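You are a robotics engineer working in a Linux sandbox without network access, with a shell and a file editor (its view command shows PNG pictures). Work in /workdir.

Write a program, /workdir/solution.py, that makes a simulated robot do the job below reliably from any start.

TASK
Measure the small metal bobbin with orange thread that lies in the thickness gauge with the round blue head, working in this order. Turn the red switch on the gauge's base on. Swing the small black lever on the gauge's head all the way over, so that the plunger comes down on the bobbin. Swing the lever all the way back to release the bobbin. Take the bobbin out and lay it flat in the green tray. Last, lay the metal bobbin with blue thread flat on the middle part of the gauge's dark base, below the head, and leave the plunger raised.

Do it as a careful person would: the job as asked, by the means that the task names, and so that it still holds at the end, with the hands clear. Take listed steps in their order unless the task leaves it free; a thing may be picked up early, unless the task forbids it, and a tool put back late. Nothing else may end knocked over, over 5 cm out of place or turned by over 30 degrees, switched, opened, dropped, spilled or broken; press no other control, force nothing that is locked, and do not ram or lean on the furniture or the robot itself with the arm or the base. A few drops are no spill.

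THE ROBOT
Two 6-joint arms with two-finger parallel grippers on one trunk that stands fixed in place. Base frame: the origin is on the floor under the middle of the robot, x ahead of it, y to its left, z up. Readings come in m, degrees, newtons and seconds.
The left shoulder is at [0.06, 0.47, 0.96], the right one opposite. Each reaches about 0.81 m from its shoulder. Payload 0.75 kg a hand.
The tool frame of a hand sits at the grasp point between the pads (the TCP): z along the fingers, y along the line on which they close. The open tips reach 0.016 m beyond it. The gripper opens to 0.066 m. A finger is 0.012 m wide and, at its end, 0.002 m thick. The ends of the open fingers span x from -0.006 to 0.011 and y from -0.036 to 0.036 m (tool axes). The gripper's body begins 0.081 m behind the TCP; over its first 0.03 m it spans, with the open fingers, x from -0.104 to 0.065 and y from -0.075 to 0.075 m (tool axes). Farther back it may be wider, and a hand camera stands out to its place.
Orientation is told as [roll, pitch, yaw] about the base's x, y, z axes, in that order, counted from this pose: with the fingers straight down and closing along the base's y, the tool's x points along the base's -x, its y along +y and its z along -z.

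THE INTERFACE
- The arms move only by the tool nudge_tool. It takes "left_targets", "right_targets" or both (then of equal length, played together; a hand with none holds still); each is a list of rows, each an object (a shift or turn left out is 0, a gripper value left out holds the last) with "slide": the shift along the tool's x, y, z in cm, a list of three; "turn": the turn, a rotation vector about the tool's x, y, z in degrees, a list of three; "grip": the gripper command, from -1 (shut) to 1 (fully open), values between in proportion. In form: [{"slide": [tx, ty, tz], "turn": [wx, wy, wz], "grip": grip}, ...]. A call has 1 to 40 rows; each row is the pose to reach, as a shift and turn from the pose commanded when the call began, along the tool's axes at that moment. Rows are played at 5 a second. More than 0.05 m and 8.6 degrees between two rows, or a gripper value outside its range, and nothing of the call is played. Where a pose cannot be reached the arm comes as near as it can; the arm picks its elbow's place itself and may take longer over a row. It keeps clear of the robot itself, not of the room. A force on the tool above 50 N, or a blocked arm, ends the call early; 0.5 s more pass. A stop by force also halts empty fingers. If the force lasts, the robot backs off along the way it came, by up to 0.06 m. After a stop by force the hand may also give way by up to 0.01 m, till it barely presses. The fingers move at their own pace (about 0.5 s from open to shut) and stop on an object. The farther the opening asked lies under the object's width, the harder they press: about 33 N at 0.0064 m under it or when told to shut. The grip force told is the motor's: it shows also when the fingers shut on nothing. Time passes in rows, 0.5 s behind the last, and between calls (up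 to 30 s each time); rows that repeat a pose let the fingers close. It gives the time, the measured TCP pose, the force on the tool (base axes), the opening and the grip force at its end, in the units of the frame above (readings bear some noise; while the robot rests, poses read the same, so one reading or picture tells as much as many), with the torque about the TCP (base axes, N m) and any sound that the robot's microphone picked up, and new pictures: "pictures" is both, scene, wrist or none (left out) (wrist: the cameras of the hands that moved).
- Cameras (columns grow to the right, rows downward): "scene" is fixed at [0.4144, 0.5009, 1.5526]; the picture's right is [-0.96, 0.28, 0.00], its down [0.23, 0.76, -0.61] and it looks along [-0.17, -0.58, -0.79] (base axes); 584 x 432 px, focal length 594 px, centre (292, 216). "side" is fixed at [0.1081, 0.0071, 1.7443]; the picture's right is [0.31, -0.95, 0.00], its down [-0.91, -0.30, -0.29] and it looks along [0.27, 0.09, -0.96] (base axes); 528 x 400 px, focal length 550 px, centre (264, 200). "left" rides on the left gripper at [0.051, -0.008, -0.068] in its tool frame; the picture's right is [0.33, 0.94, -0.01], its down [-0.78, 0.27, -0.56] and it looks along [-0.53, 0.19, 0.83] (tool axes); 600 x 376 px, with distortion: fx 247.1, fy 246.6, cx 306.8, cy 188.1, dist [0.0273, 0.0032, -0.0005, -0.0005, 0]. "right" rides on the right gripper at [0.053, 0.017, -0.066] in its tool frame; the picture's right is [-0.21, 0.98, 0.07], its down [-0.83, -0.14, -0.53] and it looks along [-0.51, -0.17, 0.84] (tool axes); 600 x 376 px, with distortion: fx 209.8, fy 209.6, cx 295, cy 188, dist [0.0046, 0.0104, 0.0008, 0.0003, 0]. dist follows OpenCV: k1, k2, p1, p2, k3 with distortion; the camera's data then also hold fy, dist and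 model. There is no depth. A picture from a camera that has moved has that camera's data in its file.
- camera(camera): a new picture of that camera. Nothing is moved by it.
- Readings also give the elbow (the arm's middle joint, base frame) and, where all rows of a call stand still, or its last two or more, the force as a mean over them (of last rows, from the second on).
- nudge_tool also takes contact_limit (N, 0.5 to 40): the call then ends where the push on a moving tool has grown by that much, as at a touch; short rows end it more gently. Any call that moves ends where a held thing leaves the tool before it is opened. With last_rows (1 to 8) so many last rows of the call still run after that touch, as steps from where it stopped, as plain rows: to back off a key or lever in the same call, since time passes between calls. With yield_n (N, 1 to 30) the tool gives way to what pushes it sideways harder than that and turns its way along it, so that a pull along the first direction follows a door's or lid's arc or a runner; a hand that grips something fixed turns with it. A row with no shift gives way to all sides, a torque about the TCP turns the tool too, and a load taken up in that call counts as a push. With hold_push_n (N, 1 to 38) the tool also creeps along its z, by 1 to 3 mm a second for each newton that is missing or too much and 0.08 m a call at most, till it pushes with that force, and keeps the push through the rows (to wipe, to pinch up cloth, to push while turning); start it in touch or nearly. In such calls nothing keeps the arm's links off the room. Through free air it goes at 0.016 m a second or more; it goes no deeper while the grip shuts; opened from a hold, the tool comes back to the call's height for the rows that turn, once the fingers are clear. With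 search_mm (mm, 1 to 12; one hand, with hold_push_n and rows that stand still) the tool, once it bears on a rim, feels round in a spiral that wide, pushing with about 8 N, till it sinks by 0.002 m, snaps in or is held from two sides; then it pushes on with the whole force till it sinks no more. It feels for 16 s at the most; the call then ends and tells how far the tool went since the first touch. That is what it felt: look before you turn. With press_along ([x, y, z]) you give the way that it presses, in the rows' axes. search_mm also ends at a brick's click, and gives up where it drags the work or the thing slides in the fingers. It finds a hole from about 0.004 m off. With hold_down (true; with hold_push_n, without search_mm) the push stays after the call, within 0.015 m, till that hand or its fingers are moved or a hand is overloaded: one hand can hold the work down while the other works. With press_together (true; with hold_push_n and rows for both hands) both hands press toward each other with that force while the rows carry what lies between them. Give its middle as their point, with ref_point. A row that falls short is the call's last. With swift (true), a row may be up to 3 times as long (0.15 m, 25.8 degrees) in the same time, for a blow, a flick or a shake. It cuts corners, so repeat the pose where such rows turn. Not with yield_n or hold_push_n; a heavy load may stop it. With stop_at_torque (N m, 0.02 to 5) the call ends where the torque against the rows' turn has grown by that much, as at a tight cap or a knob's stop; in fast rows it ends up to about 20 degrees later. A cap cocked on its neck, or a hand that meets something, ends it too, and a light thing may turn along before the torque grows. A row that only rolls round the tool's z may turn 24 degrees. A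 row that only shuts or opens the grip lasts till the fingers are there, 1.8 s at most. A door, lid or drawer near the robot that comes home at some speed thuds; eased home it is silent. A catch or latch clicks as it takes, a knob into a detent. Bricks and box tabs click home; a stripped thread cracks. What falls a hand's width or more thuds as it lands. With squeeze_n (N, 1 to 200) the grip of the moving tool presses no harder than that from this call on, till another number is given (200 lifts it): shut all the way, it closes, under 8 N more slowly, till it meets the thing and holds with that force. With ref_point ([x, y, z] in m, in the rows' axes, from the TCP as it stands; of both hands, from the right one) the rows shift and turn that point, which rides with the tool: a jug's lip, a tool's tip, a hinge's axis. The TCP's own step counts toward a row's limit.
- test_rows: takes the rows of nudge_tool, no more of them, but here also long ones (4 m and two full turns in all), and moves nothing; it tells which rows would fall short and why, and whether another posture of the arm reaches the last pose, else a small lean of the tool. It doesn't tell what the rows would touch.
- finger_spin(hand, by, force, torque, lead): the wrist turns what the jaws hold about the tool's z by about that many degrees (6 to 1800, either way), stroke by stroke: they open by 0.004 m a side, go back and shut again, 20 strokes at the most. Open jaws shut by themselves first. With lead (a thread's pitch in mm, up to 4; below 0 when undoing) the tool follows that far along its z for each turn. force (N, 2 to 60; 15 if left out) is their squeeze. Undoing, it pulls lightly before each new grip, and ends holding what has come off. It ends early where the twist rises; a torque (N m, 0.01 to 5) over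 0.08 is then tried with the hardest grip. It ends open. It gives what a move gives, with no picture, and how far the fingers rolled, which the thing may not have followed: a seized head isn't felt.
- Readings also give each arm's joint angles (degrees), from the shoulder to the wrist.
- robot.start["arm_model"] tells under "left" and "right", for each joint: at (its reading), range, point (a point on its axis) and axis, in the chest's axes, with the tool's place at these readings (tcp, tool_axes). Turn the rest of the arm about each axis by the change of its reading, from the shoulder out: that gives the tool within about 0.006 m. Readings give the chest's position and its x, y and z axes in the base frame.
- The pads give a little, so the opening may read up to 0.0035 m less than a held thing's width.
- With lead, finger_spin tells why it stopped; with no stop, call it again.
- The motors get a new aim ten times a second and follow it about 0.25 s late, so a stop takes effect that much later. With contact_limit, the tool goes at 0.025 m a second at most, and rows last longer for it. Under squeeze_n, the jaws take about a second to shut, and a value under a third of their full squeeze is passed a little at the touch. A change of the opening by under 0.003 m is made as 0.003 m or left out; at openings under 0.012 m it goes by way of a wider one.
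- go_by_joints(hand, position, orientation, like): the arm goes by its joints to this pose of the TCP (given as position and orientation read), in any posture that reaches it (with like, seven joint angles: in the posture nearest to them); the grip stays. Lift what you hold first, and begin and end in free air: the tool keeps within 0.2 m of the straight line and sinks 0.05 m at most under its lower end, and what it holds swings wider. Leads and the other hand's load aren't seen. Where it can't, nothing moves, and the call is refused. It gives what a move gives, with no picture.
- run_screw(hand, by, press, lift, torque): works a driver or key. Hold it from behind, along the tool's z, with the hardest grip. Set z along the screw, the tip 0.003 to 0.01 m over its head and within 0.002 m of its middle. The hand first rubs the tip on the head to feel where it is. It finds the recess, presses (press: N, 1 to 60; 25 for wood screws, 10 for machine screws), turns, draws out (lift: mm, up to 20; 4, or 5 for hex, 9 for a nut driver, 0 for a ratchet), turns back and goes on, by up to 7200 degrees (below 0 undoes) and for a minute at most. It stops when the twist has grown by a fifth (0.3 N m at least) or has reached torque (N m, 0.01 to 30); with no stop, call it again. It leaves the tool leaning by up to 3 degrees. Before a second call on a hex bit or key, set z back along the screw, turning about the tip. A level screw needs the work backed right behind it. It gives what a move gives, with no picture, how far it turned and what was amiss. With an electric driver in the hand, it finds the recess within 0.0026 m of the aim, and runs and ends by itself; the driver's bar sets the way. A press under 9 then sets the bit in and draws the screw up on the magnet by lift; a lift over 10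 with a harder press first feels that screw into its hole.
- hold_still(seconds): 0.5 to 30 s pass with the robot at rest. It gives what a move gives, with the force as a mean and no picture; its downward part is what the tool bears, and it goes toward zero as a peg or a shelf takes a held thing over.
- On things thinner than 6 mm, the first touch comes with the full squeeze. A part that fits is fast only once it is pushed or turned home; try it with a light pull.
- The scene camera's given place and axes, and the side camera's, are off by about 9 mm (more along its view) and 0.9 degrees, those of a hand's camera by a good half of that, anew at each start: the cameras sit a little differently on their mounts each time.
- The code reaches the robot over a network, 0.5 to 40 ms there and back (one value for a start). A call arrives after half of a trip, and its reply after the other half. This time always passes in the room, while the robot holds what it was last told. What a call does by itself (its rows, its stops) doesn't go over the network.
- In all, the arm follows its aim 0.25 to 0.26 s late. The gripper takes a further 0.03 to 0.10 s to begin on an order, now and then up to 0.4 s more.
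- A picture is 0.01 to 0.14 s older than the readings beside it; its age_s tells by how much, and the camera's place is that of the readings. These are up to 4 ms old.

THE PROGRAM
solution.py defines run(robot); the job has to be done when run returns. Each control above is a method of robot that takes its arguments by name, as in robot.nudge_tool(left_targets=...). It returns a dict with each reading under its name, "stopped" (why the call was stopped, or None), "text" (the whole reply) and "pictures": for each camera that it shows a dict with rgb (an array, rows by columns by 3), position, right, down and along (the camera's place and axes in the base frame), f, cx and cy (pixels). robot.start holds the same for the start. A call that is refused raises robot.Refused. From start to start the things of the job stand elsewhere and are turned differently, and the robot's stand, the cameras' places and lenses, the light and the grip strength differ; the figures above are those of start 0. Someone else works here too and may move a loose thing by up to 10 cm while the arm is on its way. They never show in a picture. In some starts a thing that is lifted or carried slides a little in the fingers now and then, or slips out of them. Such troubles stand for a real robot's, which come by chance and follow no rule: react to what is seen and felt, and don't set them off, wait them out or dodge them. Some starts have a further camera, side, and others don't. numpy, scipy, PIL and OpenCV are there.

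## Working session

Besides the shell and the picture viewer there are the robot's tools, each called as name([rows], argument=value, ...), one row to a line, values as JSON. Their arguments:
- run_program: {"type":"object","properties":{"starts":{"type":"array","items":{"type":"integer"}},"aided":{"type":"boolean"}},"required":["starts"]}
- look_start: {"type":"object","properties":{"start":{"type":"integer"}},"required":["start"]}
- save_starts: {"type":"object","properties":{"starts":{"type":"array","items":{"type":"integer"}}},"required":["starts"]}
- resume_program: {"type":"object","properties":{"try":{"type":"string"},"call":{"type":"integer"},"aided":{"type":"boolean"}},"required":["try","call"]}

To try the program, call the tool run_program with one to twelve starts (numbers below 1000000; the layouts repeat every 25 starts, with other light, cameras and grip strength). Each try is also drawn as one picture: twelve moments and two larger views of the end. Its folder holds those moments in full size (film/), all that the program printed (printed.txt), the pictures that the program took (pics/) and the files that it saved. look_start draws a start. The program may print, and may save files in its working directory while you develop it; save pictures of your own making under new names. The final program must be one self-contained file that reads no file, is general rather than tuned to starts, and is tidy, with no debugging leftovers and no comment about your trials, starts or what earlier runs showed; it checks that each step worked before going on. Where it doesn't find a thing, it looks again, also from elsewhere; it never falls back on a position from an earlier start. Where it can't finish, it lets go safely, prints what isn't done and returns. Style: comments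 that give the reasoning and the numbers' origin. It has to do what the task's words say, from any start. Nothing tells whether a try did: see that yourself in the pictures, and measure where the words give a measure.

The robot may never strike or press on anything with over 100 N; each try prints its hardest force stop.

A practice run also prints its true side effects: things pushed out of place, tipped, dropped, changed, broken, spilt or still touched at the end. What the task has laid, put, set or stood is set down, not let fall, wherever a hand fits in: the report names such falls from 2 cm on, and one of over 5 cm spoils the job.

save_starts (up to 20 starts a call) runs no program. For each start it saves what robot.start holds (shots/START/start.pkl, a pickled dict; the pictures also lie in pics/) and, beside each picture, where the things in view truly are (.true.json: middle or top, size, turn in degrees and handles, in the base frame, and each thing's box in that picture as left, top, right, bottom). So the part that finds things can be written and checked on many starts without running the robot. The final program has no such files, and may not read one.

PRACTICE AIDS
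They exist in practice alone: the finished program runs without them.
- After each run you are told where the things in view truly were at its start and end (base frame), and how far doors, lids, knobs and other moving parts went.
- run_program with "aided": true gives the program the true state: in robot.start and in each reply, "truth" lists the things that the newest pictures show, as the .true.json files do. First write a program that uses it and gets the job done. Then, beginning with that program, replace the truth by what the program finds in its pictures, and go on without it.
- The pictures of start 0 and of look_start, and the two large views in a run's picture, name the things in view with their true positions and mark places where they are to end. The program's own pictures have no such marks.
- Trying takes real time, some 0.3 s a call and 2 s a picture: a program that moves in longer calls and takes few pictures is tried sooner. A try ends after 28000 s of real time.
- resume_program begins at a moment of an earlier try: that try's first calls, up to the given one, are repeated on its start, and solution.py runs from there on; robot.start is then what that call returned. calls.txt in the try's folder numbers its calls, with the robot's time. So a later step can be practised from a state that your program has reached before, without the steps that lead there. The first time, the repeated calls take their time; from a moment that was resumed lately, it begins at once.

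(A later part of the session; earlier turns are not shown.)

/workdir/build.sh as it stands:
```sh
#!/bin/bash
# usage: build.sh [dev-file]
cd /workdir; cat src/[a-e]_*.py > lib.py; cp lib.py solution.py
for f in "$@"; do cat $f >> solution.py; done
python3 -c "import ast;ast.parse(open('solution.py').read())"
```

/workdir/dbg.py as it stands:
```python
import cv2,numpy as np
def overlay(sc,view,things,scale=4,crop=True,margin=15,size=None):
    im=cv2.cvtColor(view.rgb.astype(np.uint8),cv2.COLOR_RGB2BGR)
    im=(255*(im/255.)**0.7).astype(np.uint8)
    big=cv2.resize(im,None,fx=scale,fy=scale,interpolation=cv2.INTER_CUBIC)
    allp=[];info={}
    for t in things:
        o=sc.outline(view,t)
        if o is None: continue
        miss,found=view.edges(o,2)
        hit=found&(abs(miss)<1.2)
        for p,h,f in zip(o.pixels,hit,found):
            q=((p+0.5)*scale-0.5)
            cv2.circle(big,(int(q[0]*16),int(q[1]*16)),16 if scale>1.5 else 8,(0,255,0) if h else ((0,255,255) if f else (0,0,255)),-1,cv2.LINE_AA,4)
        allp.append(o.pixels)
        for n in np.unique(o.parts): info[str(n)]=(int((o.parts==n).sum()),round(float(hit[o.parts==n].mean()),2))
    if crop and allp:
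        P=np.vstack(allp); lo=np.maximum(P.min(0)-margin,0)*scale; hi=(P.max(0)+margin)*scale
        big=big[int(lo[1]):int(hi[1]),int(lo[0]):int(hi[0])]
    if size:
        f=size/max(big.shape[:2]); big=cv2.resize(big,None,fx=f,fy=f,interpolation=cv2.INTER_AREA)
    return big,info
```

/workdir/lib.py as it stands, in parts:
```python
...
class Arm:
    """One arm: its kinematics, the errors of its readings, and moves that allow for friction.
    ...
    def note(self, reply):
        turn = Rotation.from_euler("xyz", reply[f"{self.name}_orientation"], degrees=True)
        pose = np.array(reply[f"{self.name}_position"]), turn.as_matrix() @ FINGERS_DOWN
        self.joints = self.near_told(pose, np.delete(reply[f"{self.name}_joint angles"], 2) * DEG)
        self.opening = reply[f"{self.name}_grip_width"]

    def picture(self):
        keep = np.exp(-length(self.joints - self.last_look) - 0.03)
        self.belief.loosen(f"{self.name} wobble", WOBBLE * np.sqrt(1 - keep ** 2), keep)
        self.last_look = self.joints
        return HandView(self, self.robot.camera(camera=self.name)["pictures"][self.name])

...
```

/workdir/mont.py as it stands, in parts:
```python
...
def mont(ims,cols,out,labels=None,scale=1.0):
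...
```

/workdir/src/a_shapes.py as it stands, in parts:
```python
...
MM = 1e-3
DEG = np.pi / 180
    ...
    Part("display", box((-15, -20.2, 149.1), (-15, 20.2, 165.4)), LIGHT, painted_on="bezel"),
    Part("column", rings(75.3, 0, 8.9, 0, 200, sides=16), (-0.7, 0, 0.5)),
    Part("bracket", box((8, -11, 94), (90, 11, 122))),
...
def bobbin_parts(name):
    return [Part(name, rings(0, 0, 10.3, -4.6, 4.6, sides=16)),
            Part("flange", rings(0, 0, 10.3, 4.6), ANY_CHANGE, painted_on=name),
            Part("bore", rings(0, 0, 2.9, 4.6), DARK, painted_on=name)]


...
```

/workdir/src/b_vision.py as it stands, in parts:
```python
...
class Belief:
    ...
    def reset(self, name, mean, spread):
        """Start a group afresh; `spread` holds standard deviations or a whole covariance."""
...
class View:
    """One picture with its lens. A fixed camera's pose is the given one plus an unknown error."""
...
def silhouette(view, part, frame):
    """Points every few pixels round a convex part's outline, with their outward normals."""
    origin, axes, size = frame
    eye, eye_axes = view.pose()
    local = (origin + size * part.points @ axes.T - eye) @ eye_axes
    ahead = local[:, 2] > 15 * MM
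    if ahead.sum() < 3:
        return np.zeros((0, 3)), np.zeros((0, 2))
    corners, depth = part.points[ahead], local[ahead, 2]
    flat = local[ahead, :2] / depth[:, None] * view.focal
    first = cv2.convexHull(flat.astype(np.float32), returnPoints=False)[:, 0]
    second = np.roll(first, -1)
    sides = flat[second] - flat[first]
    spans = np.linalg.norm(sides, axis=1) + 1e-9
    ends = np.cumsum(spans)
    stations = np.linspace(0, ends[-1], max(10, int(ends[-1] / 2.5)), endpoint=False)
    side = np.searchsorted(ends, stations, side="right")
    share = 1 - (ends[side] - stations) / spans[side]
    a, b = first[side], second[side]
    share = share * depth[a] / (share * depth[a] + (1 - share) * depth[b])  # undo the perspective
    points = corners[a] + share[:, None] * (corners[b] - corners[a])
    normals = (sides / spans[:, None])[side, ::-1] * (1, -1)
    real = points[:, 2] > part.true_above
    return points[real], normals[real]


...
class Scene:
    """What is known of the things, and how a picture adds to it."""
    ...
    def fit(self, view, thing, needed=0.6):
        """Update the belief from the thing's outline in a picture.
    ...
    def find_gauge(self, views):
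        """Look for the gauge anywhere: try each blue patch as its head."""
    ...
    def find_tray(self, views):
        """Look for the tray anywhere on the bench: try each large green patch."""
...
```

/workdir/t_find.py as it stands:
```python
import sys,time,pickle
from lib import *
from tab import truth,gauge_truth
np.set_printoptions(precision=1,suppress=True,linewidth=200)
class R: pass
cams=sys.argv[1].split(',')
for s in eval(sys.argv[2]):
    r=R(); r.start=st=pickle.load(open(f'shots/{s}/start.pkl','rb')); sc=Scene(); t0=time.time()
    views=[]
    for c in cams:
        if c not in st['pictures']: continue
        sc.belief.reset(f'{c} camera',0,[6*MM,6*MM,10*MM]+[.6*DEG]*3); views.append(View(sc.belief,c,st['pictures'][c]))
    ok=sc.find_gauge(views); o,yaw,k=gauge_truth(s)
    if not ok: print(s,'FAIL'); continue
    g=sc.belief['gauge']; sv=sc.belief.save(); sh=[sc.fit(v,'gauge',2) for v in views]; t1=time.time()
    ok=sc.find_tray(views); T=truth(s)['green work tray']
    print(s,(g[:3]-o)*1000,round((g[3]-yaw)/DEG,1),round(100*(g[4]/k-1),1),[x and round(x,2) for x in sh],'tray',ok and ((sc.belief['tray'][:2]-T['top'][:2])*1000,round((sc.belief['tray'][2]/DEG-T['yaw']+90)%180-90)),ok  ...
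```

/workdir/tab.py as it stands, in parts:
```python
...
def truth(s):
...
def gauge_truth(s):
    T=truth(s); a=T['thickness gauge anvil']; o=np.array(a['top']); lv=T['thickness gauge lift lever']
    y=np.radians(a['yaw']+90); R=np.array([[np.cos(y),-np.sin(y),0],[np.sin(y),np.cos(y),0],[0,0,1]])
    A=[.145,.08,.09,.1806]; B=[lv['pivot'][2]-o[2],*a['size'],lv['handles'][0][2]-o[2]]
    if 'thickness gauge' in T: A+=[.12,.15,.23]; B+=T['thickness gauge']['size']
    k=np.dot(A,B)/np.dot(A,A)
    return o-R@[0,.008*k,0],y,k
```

View /workdir/pics/m1.jpg

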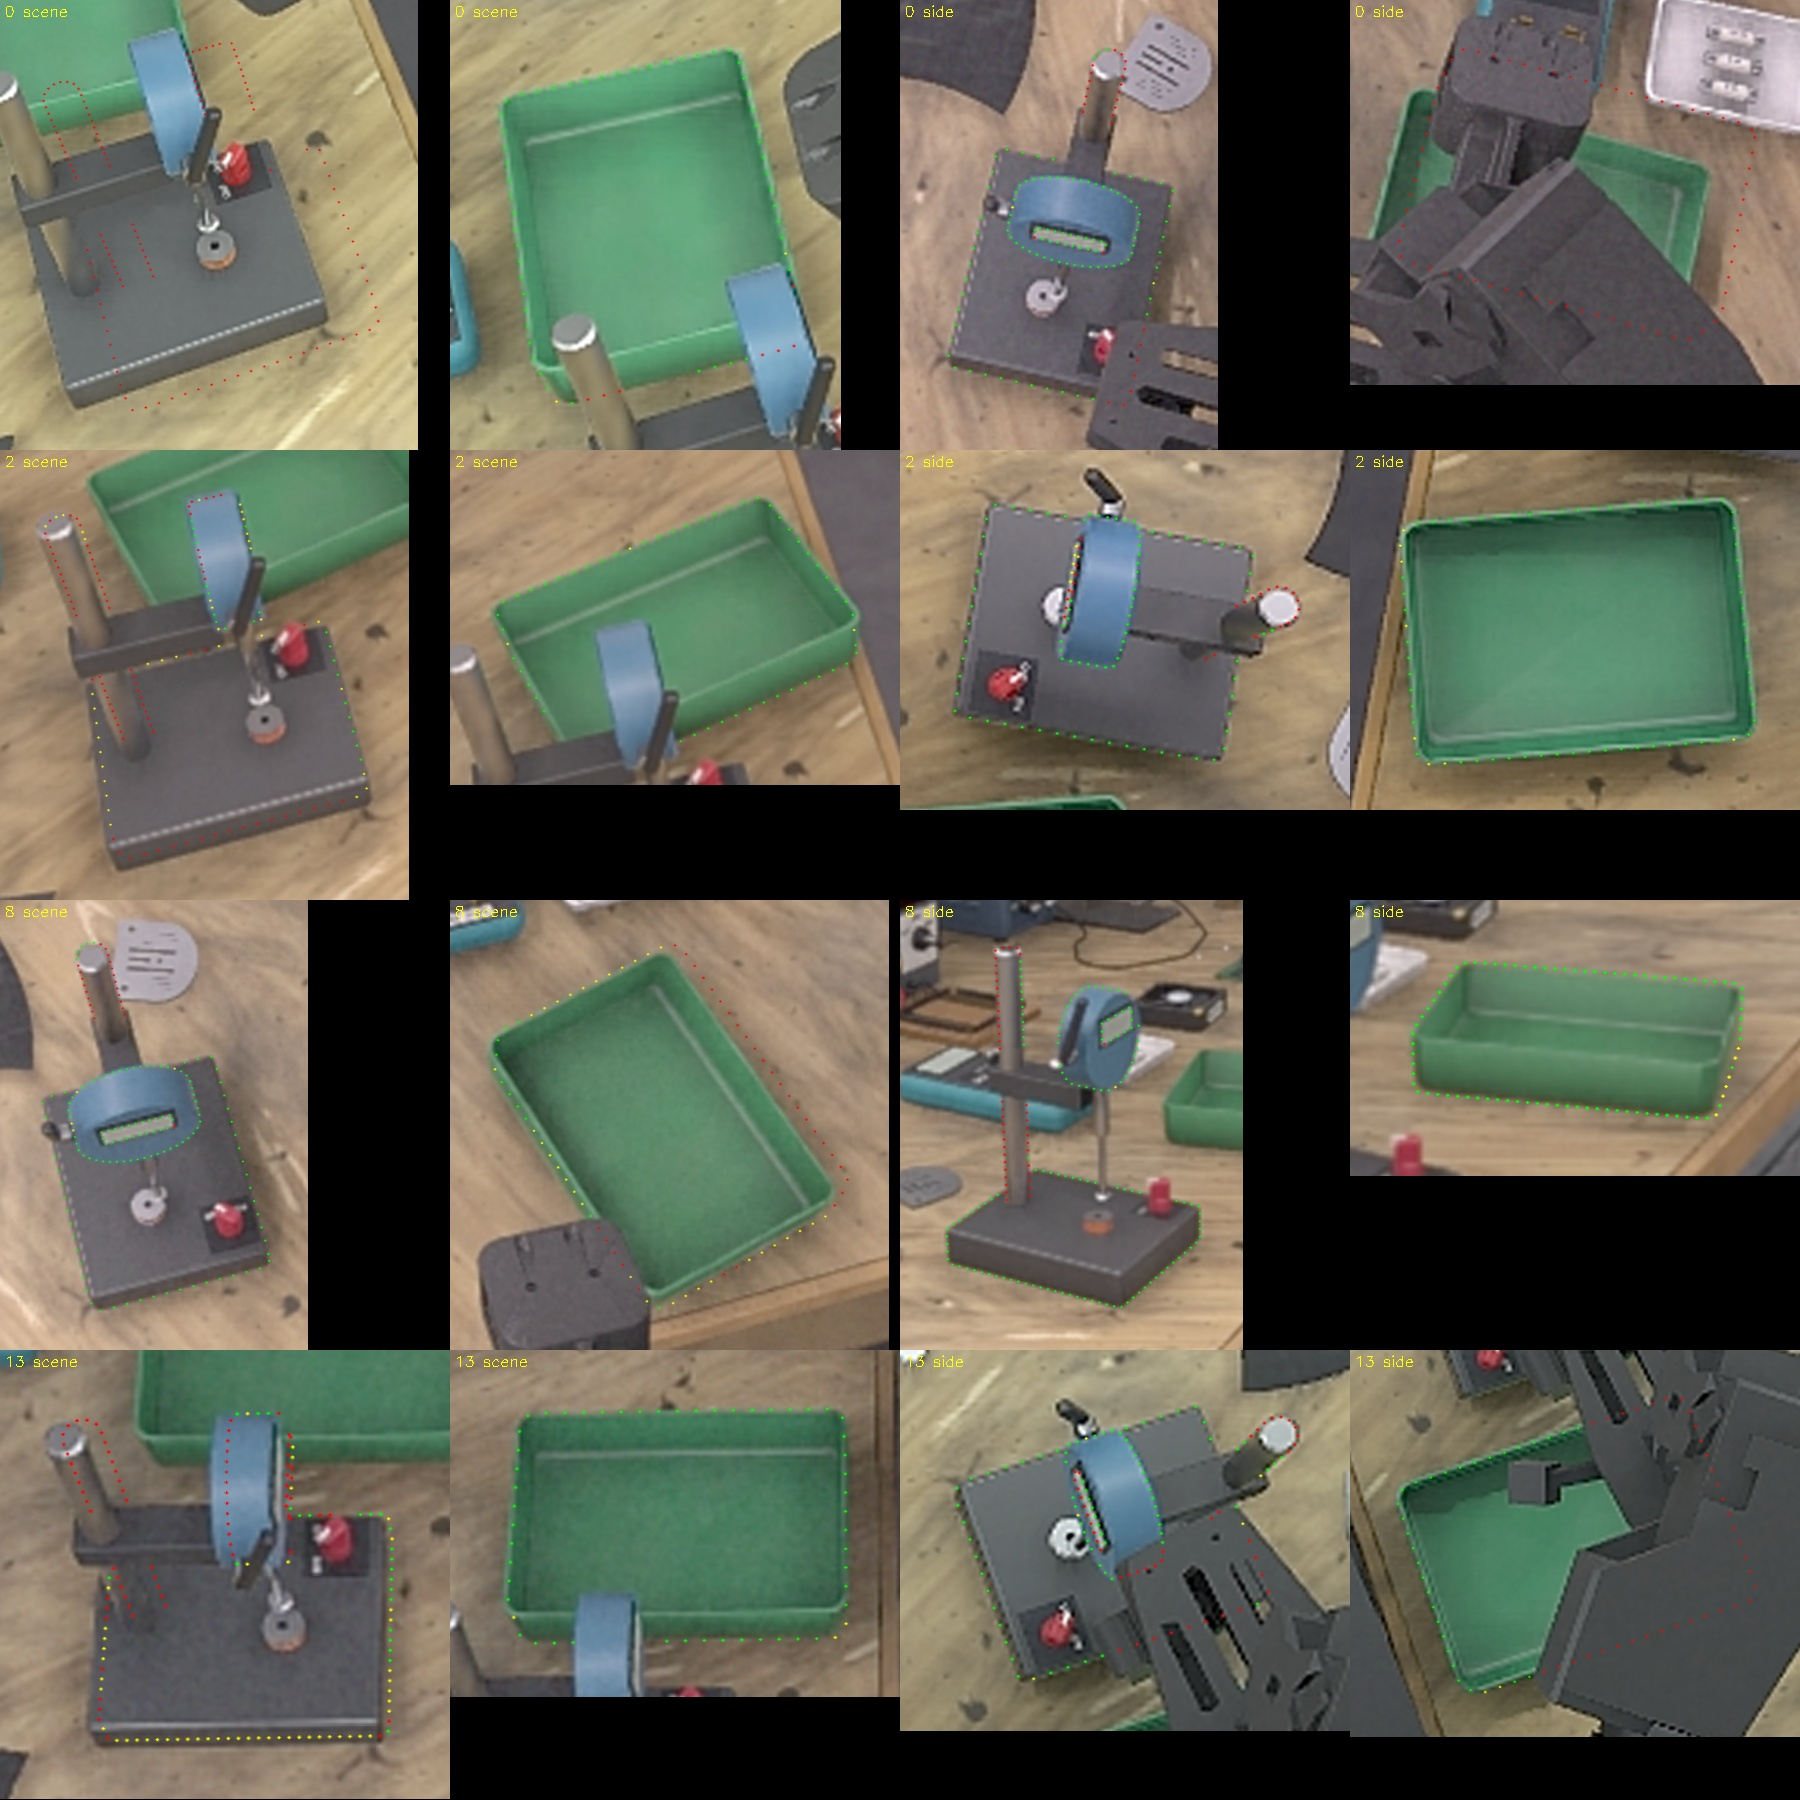

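save_starts(starts=[25,26,27,28,29,33,35,36,38,39,42,46,103,208,314,421])

```text
shots/25: start.pkl, pics/000_scene.true.json, pics/000_right.true.json, pics/000_left.true.json, pics/000_side.true.json
shots/26: start.pkl, pics/000_scene.true.json, pics/000_right.true.json, pics/000_left.true.json, pics/000_side.true.json
shots/27: start.pkl, pics/000_scene.true.json, pics/000_right.true.json, pics/000_left.true.json, pics/000_side.true.json
shots/28: start.pkl, pics/000_scene.true.json, pics/000_right.true.json, pics/000_left.true.json, pics/000_side.true.json
shots/29: start.pkl, pics/000_scene.true.json, pics/000_right.true.json, pics/000_left.true.json, pics/000_side.true.json
shots/33: start.pkl, pics/000_scene.true.json, pics/000_right.true.json, pics/000_left.true.json, pics/000_side.true.json
shots/35: start.pkl, pics/000_scene.true.json, pics/000_right.true.json, pics/000_left.true.json, pics/000_side.true.json
shots/36: start.pkl, pics/000_scene.true.json, pics/000_right.true.json, pics/000_left.true.json, pics/000_side.true.json
shots/38: start.pkl, pics/000_scene.true.json, pics/000_right.true.json, pics/000_left.true.json, pics/000_side.true.json
shots/39: start.pkl, pics/000_scene.true.json, pics/000_right.true.json, pics/000_left.true.json, pics/000_side.true.json
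shots/42: start.pkl, pics/000_scene.true.json, pics/000_right.true.json, pics/000_left.true.json, pics/000_side.true.json
shots/46: start.pkl, pics/000_scene.true.json, pics/000_right.true.json, pics/000_left.true.json, pics/000_side.true.json
shots/103: start.pkl, pics/000_scene.true.json, pics/000_right.true.json, pics/000_left.true.json, pics/000_side.true.json
shots/208: start.pkl, pics/000_scene.true.json, pics/000_right.true.json, pics/000_left.true.json, pics/000_side.true.json
shots/314: start.pkl, pics/000_scene.true.json, pics/000_right.true.json, pics/000_left.true.json, pics/000_side.true.json
shots/421: start.pkl, pics/000_scene.true.json, pics/000_right.true.json, pics/000_left.true.json, pics/000_side.true.json
```

```bash
cd /workdir && export OMP_NUM_THREADS=1 && python3 -c "
from tab import *
np.set_printoptions(precision=3,suppress=True,linewidth=220)
for s in sorted((int(x) for x in os.listdir('shots')),key=lambda s:(s%25,s)):
    if s%25 not in (0,1,2,3,4,8,10,11,13,14,17,21): continue
    T=truth(s); o,y,k=gauge_truth(s); st=pickle.load(open(f'shots/{s}/start.pkl','rb'))
    R=np.array([[np.cos(y),-np.sin(y),0],[np.sin(y),np.cos(y),0],[0,0,1]])
    tr=T.get('green work tray'); sw=T.get('thickness gauge power switch'); lv=T['thickness gauge lift lever']
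    bs=[t for kk,t in T.items() if kk.startswith('bobbin[') and np.linalg.norm(np.array(t['centre'])-o)<0.3]
    print(s,o,round(np.degrees(y)),round(k,3),'tray',tr and (np.array(tr['size'])/k,((np.array(tr['top'])-o)@R/k)[:2]),'sw',sw and sw.get('now'),'lv',lv.get('now'),[((np.array(b['centre'])-o)@R/k*1000).round().tolist() for b in bs],st['pictures']['scene']['position'].round(2))
print(bs[0],sw,lv)
"
```

```text
0 [0.441 0.031 0.764] 5 0.925 tray (array([0.129, 0.189]), array([ 0.041, -0.223])) sw 0.0 lv 70.0 [[0.0, 8.0, 4.0], [-106.0, 165.0, -26.0]] [0.41 0.5  1.55]
25 [0.441 0.031 0.764] 5 0.925 tray (array([0.129, 0.189]), array([ 0.041, -0.223])) sw 0.0 lv 70.0 [[0.0, 8.0, 4.0], [-106.0, 165.0, -26.0]] [0.11 0.08 1.73]
1 [ 0.472 -0.211  0.859] -5 1.03 tray (array([0.129, 0.189]), array([-0.029, -0.317])) sw 0.0 lv 70.0 [[0.0, 8.0, 5.0], [-66.0, 167.0, -25.0]] [0.29 0.54 1.91]
26 [ 0.472 -0.211  0.859] -5 1.03 tray (array([0.129, 0.189]), array([-0.029, -0.317])) sw 0.0 lv 70.0 [[0.0, 8.0, 5.0], [-66.0, 167.0, -25.0]] [0.64 0.52 1.9 ]
2 [ 0.507 -0.005  0.773] -3 0.938 tray (array([0.129, 0.19 ]), array([-0.03 , -0.179])) sw 0.0 lv 70.0 [[-0.0, 8.0, 4.0], [-94.0, 199.0, -26.0]] [0.52 0.53 1.51]
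27 [ 0.507 -0.005  0.773] -3 0.938 tray (array([0.129, 0.19 ]), array([-0.03 , -0.179])) sw 0.0 lv 70.0 [[-0.0, 8.0, 4.0], [-94.0, 199.0, -26.0]] [0.54 0.5  1.54]
3 [ 0.511 -0.157  0.773] -50 0.931 tray (array([0.129, 0.189]), array([-0.02 , -0.201])) sw 0.0 lv 70.0 [[0.0, 8.0, 4.0], [-84.0, 111.0, -26.0]] [0.52 0.53 1.71]
28 [ 0.511 -0.157  0.773] -50 0.931 tray (array([0.129, 0.189]), array([-0.02 , -0.201])) sw 0.0 lv 70.0 [[0.0, 8.0, 4.0], [-84.0, 111.0, -26.0]] [0.44 0.44 1.49]
103 [ 0.511 -0.157  0.773] -50 0.931 tray (array([0.129, 0.189]), array([-0.02 , -0.201])) sw 0.0 lv 70.0 [[0.0, 8.0, 4.0], [-84.0, 111.0, -26.0]] [0.75 0.39 1.42]
4 [0.365 0.062 0.771] -1 0.936 tray (array([0.129, 0.189]), array([ 0.017, -0.264])) sw 0.0 lv 70.0 [[-0.0, 8.0, 4.0], [-129.0, 75.0, -26.0]] [-0.24  0.31  1.45]
29 [0.365 0.062 0.771] -1 0.936 tray (array([0.129, 0.189]), array([ 0.017, -0.264])) sw 0.0 lv 70.0 [[-0.0, 8.0, 4.0], [-129.0, 75.0, -26.0]] [-0.15  0.43  1.46]
8 [0.584 0.012 0.799] 3 0.967 tray (array([0.129, 0.189]), array([-0.018, -0.285])) sw 0.0 lv 70.0 [[0.0, 8.0, 5.0], [-131.0, 145.0, -25.0]] [ 0.2  -0.01  1.76]
33 [0.584 0.012 0.799] 3 0.967 tray (array([0.129, 0.189]), array([-0.018, -0.285])) sw 0.0 lv 70.0 [[0.0, 8.0, 5.0], [-131.0, 145.0, -25.0]] [0.42 0.5  1.54]
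208 [0.584 0.012 0.799] 3 0.967 tray (array([0.129, 0.189]), array([-0.018, -0.285])) sw 0.0 lv 70.0 [[0.0, 8.0, 5.0], [-131.0, 145.0, -25.0]] [0.44 0.4  1.66]
10 [0.711 0.477 0.791] 6 0.958 tray (array([0.129, 0.189]), array([-0.037, -0.234])) sw 0.0 lv 70.0 [[0.0, 8.0, 5.0], [-49.0, 139.0, -25.0]] [0.   0.89 1.44]
35 [0.711 0.477 0.791] 6 0.958 tray (array([0.129, 0.189]), array([-0.037, -0.234])) sw 0.0 lv 70.0 [[0.0, 8.0, 5.0], [-49.0, 139.0, -25.0]] [0.04 0.72 1.69]
11 [ 0.694 -0.504  0.877] 6 1.056 tray (array([0.129, 0.189]), array([-0.003, -0.195])) sw 0.0 lv 70.0 [[-0.0, 8.0, 5.0], [-73.0, 159.0, -25.0]] [ 1.03 -1.13  1.48]
36 [ 0.694 -0.504  0.877] 6 1.056 tray (array([0.129, 0.189]), array([-0.003, -0.195])) sw 0.0 lv 70.0 [[-0.0, 8.0, 5.0], [-73.0, 159.0, -25.0]] [-0.05 -0.89  1.81]
13 [ 0.334 -0.086  0.782] -4 0.943 tray (array([0.129, 0.19 ]), array([-0.016, -0.171])) sw 0.0 lv 70.0 [[-0.0, 8.0, 4.0], [-44.0, 154.0, -25.0]] [0.24 0.4  1.85]
38 [ 0.334 -0.086  0.782] -4 0.943 tray (array([0.129, 0.19 ]), array([-0.016, -0.171])) sw 0.0 lv 70.0 [[-0.0, 8.0, 4.0], [-44.0, 154.0, -25.0]] [-0.27 -0.34  1.61]
14 [ 0.576 -0.012  0.856] -4 1.029 tray (array([0.129, 0.189]), array([ 0.012, -0.31 ])) sw 0.0 lv 70.0 [[0.0, 8.0, 5.0], [-64.0, 203.0, -25.0]] [0.61 0.73 1.69]
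39 [ 0.576 -0.011  0.856] -4 1.029 tray (array([0.129, 0.189]), array([ 0.013, -0.311])) sw 0.0 lv 70.0 [[0.0, 8.0, 5.0], [-64.0, 202.0, -25.0]] [0.34 0.54 1.85]
314 [ 0.576 -0.011  0.856] -4 1.029 tray (array([0.129, 0.189]), array([ 0.013, -0.311])) sw 0.0 lv 70.0 [[0.0, 8.0, 5.0], [-64.0, 202.0, -25.0]] [0.08 0.42 1.83]
17 [0.425 0.086 0.894] 1 1.069 tray (array([0.129, 0.189]), array([-0.049, -0.305])) sw 0.0 lv 70.0 [[-0.0, 8.0, 5.0], [-69.0, 151.0, -25.0]] [ 0.12 -0.01  2.01]
42 [0.425 0.086 0.894] 1 1.069 tray (array([0.129, 0.189]), array([-0.049, -0.305])) sw 0.0 lv 70.0 [[-0.0, 8.0, 5.0], [-69.0, 151.0, -25.0]] [0.46 1.24 1.3 ]
21 [ 0.548 -0.009  0.882] 0 1.057 tray (array([0.13 , 0.189]), array([-0.017, -0.299])) sw 0.0 lv 70.0 [[0.0, 8.0, 5.0], [-53.0, 201.0, -26.0]] [0.27 0.64 1.77]
46 [ 0.548 -0.009  0.882] 0 1.057 tray (array([0.13 , 0.189]), array([-0.017, -0.299])) sw 0.0 lv 70.0 [[0.0, 8.0, 5.0], [-53.0, 201.0, -26.0]] [ 0.95 -0.62  1.58]
421 [ 0.548 -0.009  0.882] 0 1.057 tray (array([0.13 , 0.189]), array([-0.017, -0.299])) sw 0.0 lv 70.0 [[0.0, 8.0, 5.0], [-53.0, 201.0, -26.0]] [ 0.2  -0.13  2.01]
{'name': 'bobbin', 'centre': [0.548, -0.001, 0.887], 'size': [0.022, 0.022, 0.01], 'yaw': 180.0, 'tilt': 0, 'foot_top_z': [0.882, 0.892], 'box': [189, 256, 201, 267]} {'name': 'thickness gauge power switch', 'centre': [0.521, -0.051, 0.894], 'handles': [[0.521, -0.051, 0.9]], 'moves': 'turns', 'axis': [0.0, 0.0, -1.0], 'pivot': [0.521, -0.051, 0.882], 'now': 0.0, 'shut_open': [0.0, 90.0], 'box': [207, 236, 216, 250]} {'name': 'thickness gauge lift lever', 'centre': [0.542, 0.038, 1.052], 'handles': [[0.534, 0.039, 1.073]], 'moves': 'turns', 'axis': [0.01, 1.0, 0.0], 'pivot': [0.548, 0.033, 1.035], 'now': 70.0, 'shut_open': [0.0, 70.0], 'box': [182, 195, 195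, 221]}
```

```bash
cd /workdir && export OMP_NUM_THREADS=1 && python3 - <<'EOF'
import re
p='src/a_shapes.py'; s=open(p).read()
s=s.replace('sides=16), (-0.7, 0, 0.5)),','sides=16)),')
open(p,'w').write(s)
p='src/b_vision.py'; s=open(p).read()
s=s.replace('''    if ahead.sum() < 3:
        return np.zeros((0, 3)), np.zeros((0, 2))
    corners, depth = part.points[ahead], local[ahead, 2]
    flat = local[ahead, :2] / depth[:, None] * view.focal
''','''    corners, depth = part.points[ahead], local[ahead, 2]
    flat = local[ahead, :2] / depth[:, None] * view.focal
    if len(flat) < 3 or min(cv2.minAreaRect(flat.astype(np.float32))[1]) < 3:
        return np.zeros((0, 3)), np.zeros((0, 2))  # edges so close together blur into one
''')
open(p,'w').write(s)
EOF
./build.sh; python3 t_find.py scene 'list(range(25))+[25,26,27,28,29,33,35,36,38,39,42,46,103,208,314,421]' > /tmp/a.txt & 
cd /workdir; cat > t_hand.py <<'EOF'
import sys,time,pickle
from lib import *
from tab import truth,gauge_truth
from dbg import overlay
from mont import mont
np.set_printoptions(precision=1,suppress=True,linewidth=200)
class R: pass
s=int(sys.argv[1])
start,log=pickle.load(open(f'runs/004_start{s}/log.pkl','rb'))
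r=R(); r.start=start; sc=Scene(); views=[]
for c in ['scene','side']:
    sc.belief.reset(f'{c} camera',0,[6*MM,6*MM,10*MM]+[.6*DEG]*3); views.append(View(sc.belief,c,start['pictures'][c]))
arms={n:Arm(r,n,sc.belief) for n in ('left','right')}
sc.find_gauge(views); sc.find_tray(views); o,yaw,k=gauge_truth(s)
ims=[];lab=[]
for hand,q,rep in log:
    if rep is None or isinstance(rep,str): continue
    a=arms[hand]
    if f'{hand}_position' in rep: a.note(rep)
    if hand in rep.get('pictures',{}):
        r.camera=lambda camera:rep
        v=a.picture(); t0=time.time()
        sh={t:sc.fit(v,t) for t in ('fingers','gauge','switch','lever','tray')}
        g=sc.belief['gauge']
        print(hand,{t:x and round(x,2) for t,x in sh.items()},(g[:3]-o)*1000,round((g[3]-yaw)/DEG,1),round(100*(g[4]/k-1),1),'cam',sc.belief[f'{hand} camera'][:3]*1000,'sw',sc.belief['switch']/DEG,'lv',sc.belief['lever']/DEG,round(time.time()-t0,1))
        im,info=overlay(sc,v,['fingers','gauge','switch','lever','tray'],1,False); ims.append(im); lab.append(f'{hand} {len(ims)}')
mont(ims[:12],3,'pics/m1.jpg',lab)
EOF
OMP_NUM_THREADS=1 python3 t_hand.py 6; wait; cat /tmp/a.txt
```

```text
right {'fingers': 0.96, 'gauge': 0.86, 'switch': 0.94, 'lever': None, 'tray': 0.86} [-4.6 -0.8  6.5] -0.5 -0.9 cam [ 0.1  6.9 -2.5] sw [51.3] lv [70.] 0.2
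right {'fingers': 0.99, 'gauge': 0.78, 'switch': 0.93, 'lever': None, 'tray': 0.74} [-3.5 -1.8  5.7] -0.2 -0.9 cam [ 0.1  7.  -2.5] sw [50.9] lv [70.] 0.1
right {'fingers': 0.94, 'gauge': 0.84, 'switch': 0.93, 'lever': 1.0, 'tray': 0.68} [-3.4 -1.7  6.3] -0.2 -1.0 cam [ 0.1  7.  -2.6] sw [50.3] lv [71.2] 0.1
right {'fingers': 1.0, 'gauge': 0.76, 'switch': 0.95, 'lever': 0.33, 'tray': 0.37} [-3.  -2.1  5.9] -0.2 -0.9 cam [ 0.2  6.7 -2.7] sw [49.8] lv [71.3] 0.1
right {'fingers': 0.97, 'gauge': 0.84, 'switch': 0.94, 'lever': None, 'tray': 0.77} [-2.7 -2.1  5.5] -0.2 -0.9 cam [ 0.2  6.7 -2.7] sw [49.6] lv [71.2] 0.1
right {'fingers': 0.88, 'gauge': 0.78, 'switch': 1.0, 'lever': None, 'tray': 0.83} [-2.5 -2.1  5.2] -0.1 -0.8 cam [ 0.2  6.6 -2.7] sw [49.7] lv [71.3] 0.1
right {'fingers': 1.0, 'gauge': 0.87, 'switch': 0.88, 'lever': 0.78, 'tray': 0.77} [-2.3 -2.1  5.2] -0.1 -0.8 cam [ 0.2  6.6 -2.7] sw [49.5] lv [71.] 0.1
right {'fingers': 0.82, 'gauge': 0.98, 'switch': 0.81, 'lever': 0.88, 'tray': 0.68} [-2.1 -2.1  5. ] -0.1 -0.8 cam [ 0.1  6.7 -2.7] sw [49.4] lv [70.6] 0.1
right {'fingers': 0.96, 'gauge': 0.98, 'switch': 0.92, 'lever': 0.88, 'tray': 0.71} [-1.9 -2.2  4.9] -0.1 -0.7 cam [ 0.1  6.7 -2.7] sw [49.4] lv [70.5] 0.1
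right {'fingers': 0.78, 'gauge': 0.94, 'switch': 0.75, 'lever': 0.93, 'tray': None} [-1.5 -2.2  4.1] -0.0 -0.6 cam [ 0.1  6.6 -2.7] sw [49.3] lv [70.3] 0.1
right {'fingers': 0.66, 'gauge': 0.99, 'switch': None, 'lever': 0.92, 'tray': None} [-1.3 -2.3  4.1] -0.0 -0.5 cam [ 0.1  6.6 -2.7] sw [49.3] lv [70.3] 0.1
right {'fingers': 0.78, 'gauge': 0.95, 'switch': 1.0, 'lever': 0.83, 'tray': 0.67} [-1.3 -2.4  4.2] -0.1 -0.6 cam [ 0.1  6.6 -2.7] sw [49.3] lv [70.3] 0.1
right {'fingers': 0.72, 'gauge': 0.99, 'switch': None, 'lever': 0.9, 'tray': 0.67} [-1.2 -2.3  3.9] -0.1 -0.5 cam [ 0.1  6.6 -2.7] sw [49.3] lv [70.3] 0.1
right {'fingers': 0.87, 'gauge': 0.99, 'switch': 0.85, 'lever': 0.84, 'tray': None} [-1.2 -2.3  4. ] -0.0 -0.5 cam [ 0.1  6.6 -2.7] sw [49.3] lv [70.3] 0.1
left {'fingers': 0.93, 'gauge': 0.84, 'switch': 1.0, 'lever': 0.82, 'tray': 0.76} [-1.3 -3.3  3.3] -0.0 -0.5 cam [ 4.  -5.2 -8.2] sw [49.4] lv [70.2] 0.2
left {'fingers': 0.95, 'gauge': 0.91, 'switch': None, 'lever': 0.88, 'tray': 0.89} [-1.4 -3.2  3.1] -0.0 -0.5 cam [ 4.  -5.1 -8.2] sw [49.4] lv [70.2] 0.1
left {'fingers': 1.0, 'gauge': 0.88, 'switch': 1.0, 'lever': 0.76, 'tray': 0.74} [-1.3 -3.   3.4] -0.0 -0.5 cam [ 4.1 -5.1 -8.2] sw [49.3] lv [70.2] 0.1
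left {'fingers': 1.0, 'gauge': 0.7, 'switch': None, 'lever': 0.36, 'tray': 1.0} [-1.2 -2.9  3.3] -0.1 -0.5 cam [ 4.1 -4.7 -8.3] sw [49.3] lv [70.2] 0.1
left {'fingers': 0.99, 'gauge': 0.88, 'switch': 0.95, 'lever': 0.88, 'tray': 0.61} [-0.9 -3.   3.1] -0.1 -0.5 cam [ 4.1 -4.6 -8.3] sw [49.2] lv [70.2] 0.1
left {'fingers': 0.89, 'gauge': 0.92, 'switch': None, 'lever': 0.88, 'tray': 0.72} [-0.9 -2.9  3.1] -0.1 -0.5 cam [ 4.2 -4.6 -8.3] sw [49.2] lv [70.2] 0.1
left {'fingers': 0.98, 'gauge': 0.95, 'switch': None, 'lever': 0.9, 'tray': 0.83} [-0.9 -2.9  3.1] -0.1 -0.5 cam [ 4.2 -4.7 -8.3] sw [49.2] lv [70.2] 0.1
left {'fingers': 0.88, 'gauge': 0.92, 'switch': 0.93, 'lever': 0.74, 'tray': 0.61} [-1.3 -3.1  2.7] -0.0 -0.5 cam [ 4.2 -4.7 -8.3] sw [49.3] lv [70.2] 0.1
left {'fingers': 0.71, 'gauge': 0.92, 'switch': 0.83, 'lever': 0.78, 'tray': 0.41} [-1.4 -3.1  2.7] -0.0 -0.5 cam [ 4.2 -4.8 -8.3] sw [49.3] lv [70.1] 0.1
left {'fingers': 1.0, 'gauge': 0.94, 'switch': 0.83, 'lever': 0.89, 'tray': 1.0} [-1.2 -3.1  2.7] -0.0 -0.4 cam [ 4.2 -4.8 -8.2] sw [49.3] lv [70.1] 0.1
left {'fingers': 0.8, 'gauge': 0.78, 'switch': 0.75, 'lever': None, 'tray': 0.76} [-1.2 -3.1  2.7] -0.0 -0.4 cam [ 4.2 -4.8 -8.2] sw [49.4] lv [70.1] 0.1
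left {'fingers': 0.99, 'gauge': 0.93, 'switch': 0.73, 'lever': 0.76, 'tray': 0.5} [-1.2 -3.   2.7] -0.0 -0.4 cam [ 4.2 -4.8 -8.2] sw [49.4] lv [70.1] 0.1
left {'fingers': 1.0, 'gauge': 0.99, 'switch': 0.86, 'lever': 0.84, 'tray': None} [-1.2 -3.   2.7] -0.0 -0.4 cam [ 4.2 -4.8 -8.1] sw [49.4] lv [70.] 0.1
left {'fingers': 0.96, 'gauge': 0.83, 'switch': 0.86, 'lever': 0.64, 'tray': 0.46} [-1.1 -3.   2.8] -0.0 -0.4 cam [ 4.1 -4.8 -8.1] sw [49.4] lv [70.] 0.1
0 [15.4 -2.9  4.2] 1.2 0.4 [0.91] tray (array([21.4, -4.6]), 2) [0.81] 0.4 0.1
1 [ 1.6 -0.9 -2.7] -0.4 0.4 [1.0] tray (array([  1.5, -19.7]), 0) [1.0] 0.4 0.1
2 [-6.2 16.9  8.4] -0.7 0.4 [0.77] tray (array([-11.2,  11.7]), 0) [0.61] 0.4 0.1
3 [11.3  2.8 -3.5] 0.3 -0.1 [0.98] tray (array([10.6, -6.6]), 3) [0.69] 0.4 0.1
4 [13.6  5.4 -2.2] 1.0 -0.5 [0.98] tray (array([22.4,  1.4]), 1) [0.55] 0.5 0.1
5 [ 1.1 -6.1  7.8] -1.0 -0.3 [0.86] tray (array([-4.2, -3.3]), -1) [0.61] 0.3 0.1
6 [ -7.7 -17.1   1.1] -0.8 0.0 [0.81] tray (array([-13., -31.]), -1) [0.96] 0.3 0.1
7 [-2.  -8.8  3.7] -0.6 0.5 [0.94] tray (array([ -4. , -21.9]), -2) [0.78] 0.4 0.1
8 [14.4  8.1  0.1] -0.0 0.4 [0.97] tray False False 0.3 0.1
9 [15.9 -7.2 -7.3] 0.1 0.4 [0.97] tray (array([ 17.4, -12.4]), 0) [0.71] 0.4 0.1
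10 [24.1  9.5 -3.5] 1.1 1.0 [0.91] tray (array([34.5,  0.9]), 3) [0.72] 0.4 0.1
11 [-6.4  5.1  0.7] 0.0 0.0 [0.88] tray (array([-1.2,  0.5]), 0) [0.57] 0.3 0.1
12 [ -6.2 -12.8  -9.3] 0.0 -0.7 [0.94] tray (array([ -2.2, -12.6]), 0) [0.75] 0.4 0.1
13 [ 9.2 -9.1 -4.3] -0.7 -0.4 [0.94] tray (array([  7.8, -17.2]), 1) [0.89] 0.4 0.1
14 [  3.5 -21.6   5. ] -0.1 1.1 [0.89] tray (array([  4.3, -40.2]), 1) [0.98] 0.4 0.1
15 [  9.7 -14.   -4.4] -0.3 0.4 [0.75] tray (array([ 10.4, -26.7]), 0) [0.94] 0.3 0.1
16 [-0.3  7.6 -2.2] 0.3 -1.5 [0.91] tray (array([6.2, 1.7]), -1) [0.81] 0.4 0.1
17 [10.6 -0.2 -4.4] -0.2 0.6 [0.97] tray (array([11.2, -5.5]), 1) [0.63] 0.2 0.1
18 [ 4.1 -2.1 -0.6] -0.3 -0.9 [0.99] tray (array([ 9.4, -0.5]), -1) [0.48] 0.3 0.1
19 [-0.2  2.2  7.8] 1.0 -0.3 [0.94] tray (array([10.5, -0.5]), 1) [0.5] 0.3 0.1
20 [ 7.1 -4.8  3.5] -0.4 0.0 [0.93] tray (array([4.6, 0. ]), 0) [0.9] 0.4 0.1
21 [  6.4 -23.9  -3.6] -1.0 0.6 [0.94] tray (array([  7.9, -39.7]), 0) [0.77] 0.4 0.1
22 [  1.2 -11.7   2.1] -1.0 0.1 [0.95] tray (array([  4.5, -13. ]), 0) [0.49] 0.4 0.1
23 [ 8.8  9.1 -5.3] 0.0 0.9 [0.84] tray (array([7.4, 5.1]), 0) [0.53] 0.5 0.1
24 [ -9.1 -10.4  -4.1] -0.1 0.0 [0.98] tray (array([ -3.6, -11.2]), 0) [0.47] 0.4 0.1
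25 [-3.3  8.1 -4.5] -0.4 -0.6 [0.98] tray False False 0.4 0.1
26 [  8.5 -14.3  -0.5] 1.7 0.6 [0.99] tray (array([  7.8, -36.6]), 1) [0.96] 0.3 0.1
27 [2.7 1.7 1.8] 0.7 -0.5 [0.63] tray (array([ 0.9, -3.7]), 0) [0.62] 0.4 0.1
28 [ 1.7 -6.9 -7.4] -0.4 -0.5 [0.97] tray (array([ -0.7, -13.4]), 0) [0.52] 0.4 0.1
29 [-7.5  8.5  7.2] -0.1 -1.6 [0.93] tray (array([-4.6,  7.4]), 0) [0.53] 0.4 0.1
33 [-7.1 -2.3  7.1] 0.5 1.1 [0.95] tray (array([ -1.8, -22.8]), 1) [1.0] 0.4 0.1
35 [23.  14.   1.6] 1.3 0.5 [0.98] tray (array([30.8,  9.4]), -1) [0.49] 0.4 0.1
36 [21.6 -1.7 -3.1] -0.6 0.4 [0.9] tray (array([27.3, -2. ]), 0) [0.52] 0.4 0.1
38 [ 18.6  -3.1 -11.1] -0.8 0.2 [0.88] tray (array([15.7, -1.4]), -1) [0.53] 0.5 0.1
39 [-1.5 -6.6  0.2] -0.8 0.1 [1.0] tray (array([ -2.2, -18. ]), 0) [0.66] 0.4 0.1
42 FAIL
46 [ 5.1 -2.9  0.1] -0.2 -0.3 [0.9] tray (array([ 7.6, -1.5]), 0) [0.66] 0.3 0.1
103 [-16.6 -21.   -0.5] -1.0 1.0 [0.96] tray (array([-25.7, -30. ]), 1) [0.9] 0.4 0.1
208 [ 3.4 -3.3  2.3] 0.5 0.1 [0.97] tray (array([  7. , -18.3]), 1) [0.93] 0.4 0.1
314 [ 25.2 -10.8  -5.4] 0.2 0.4 [0.96] tray (array([ 35. , -22.9]), 2) [0.83] 0.4 0.1
421 [  0.8   9.8 -14.3] -0.0 -0.5 [0.99] tray (array([ 4.1, 10.3]), 2) [0.58] 0.5 0.1
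```

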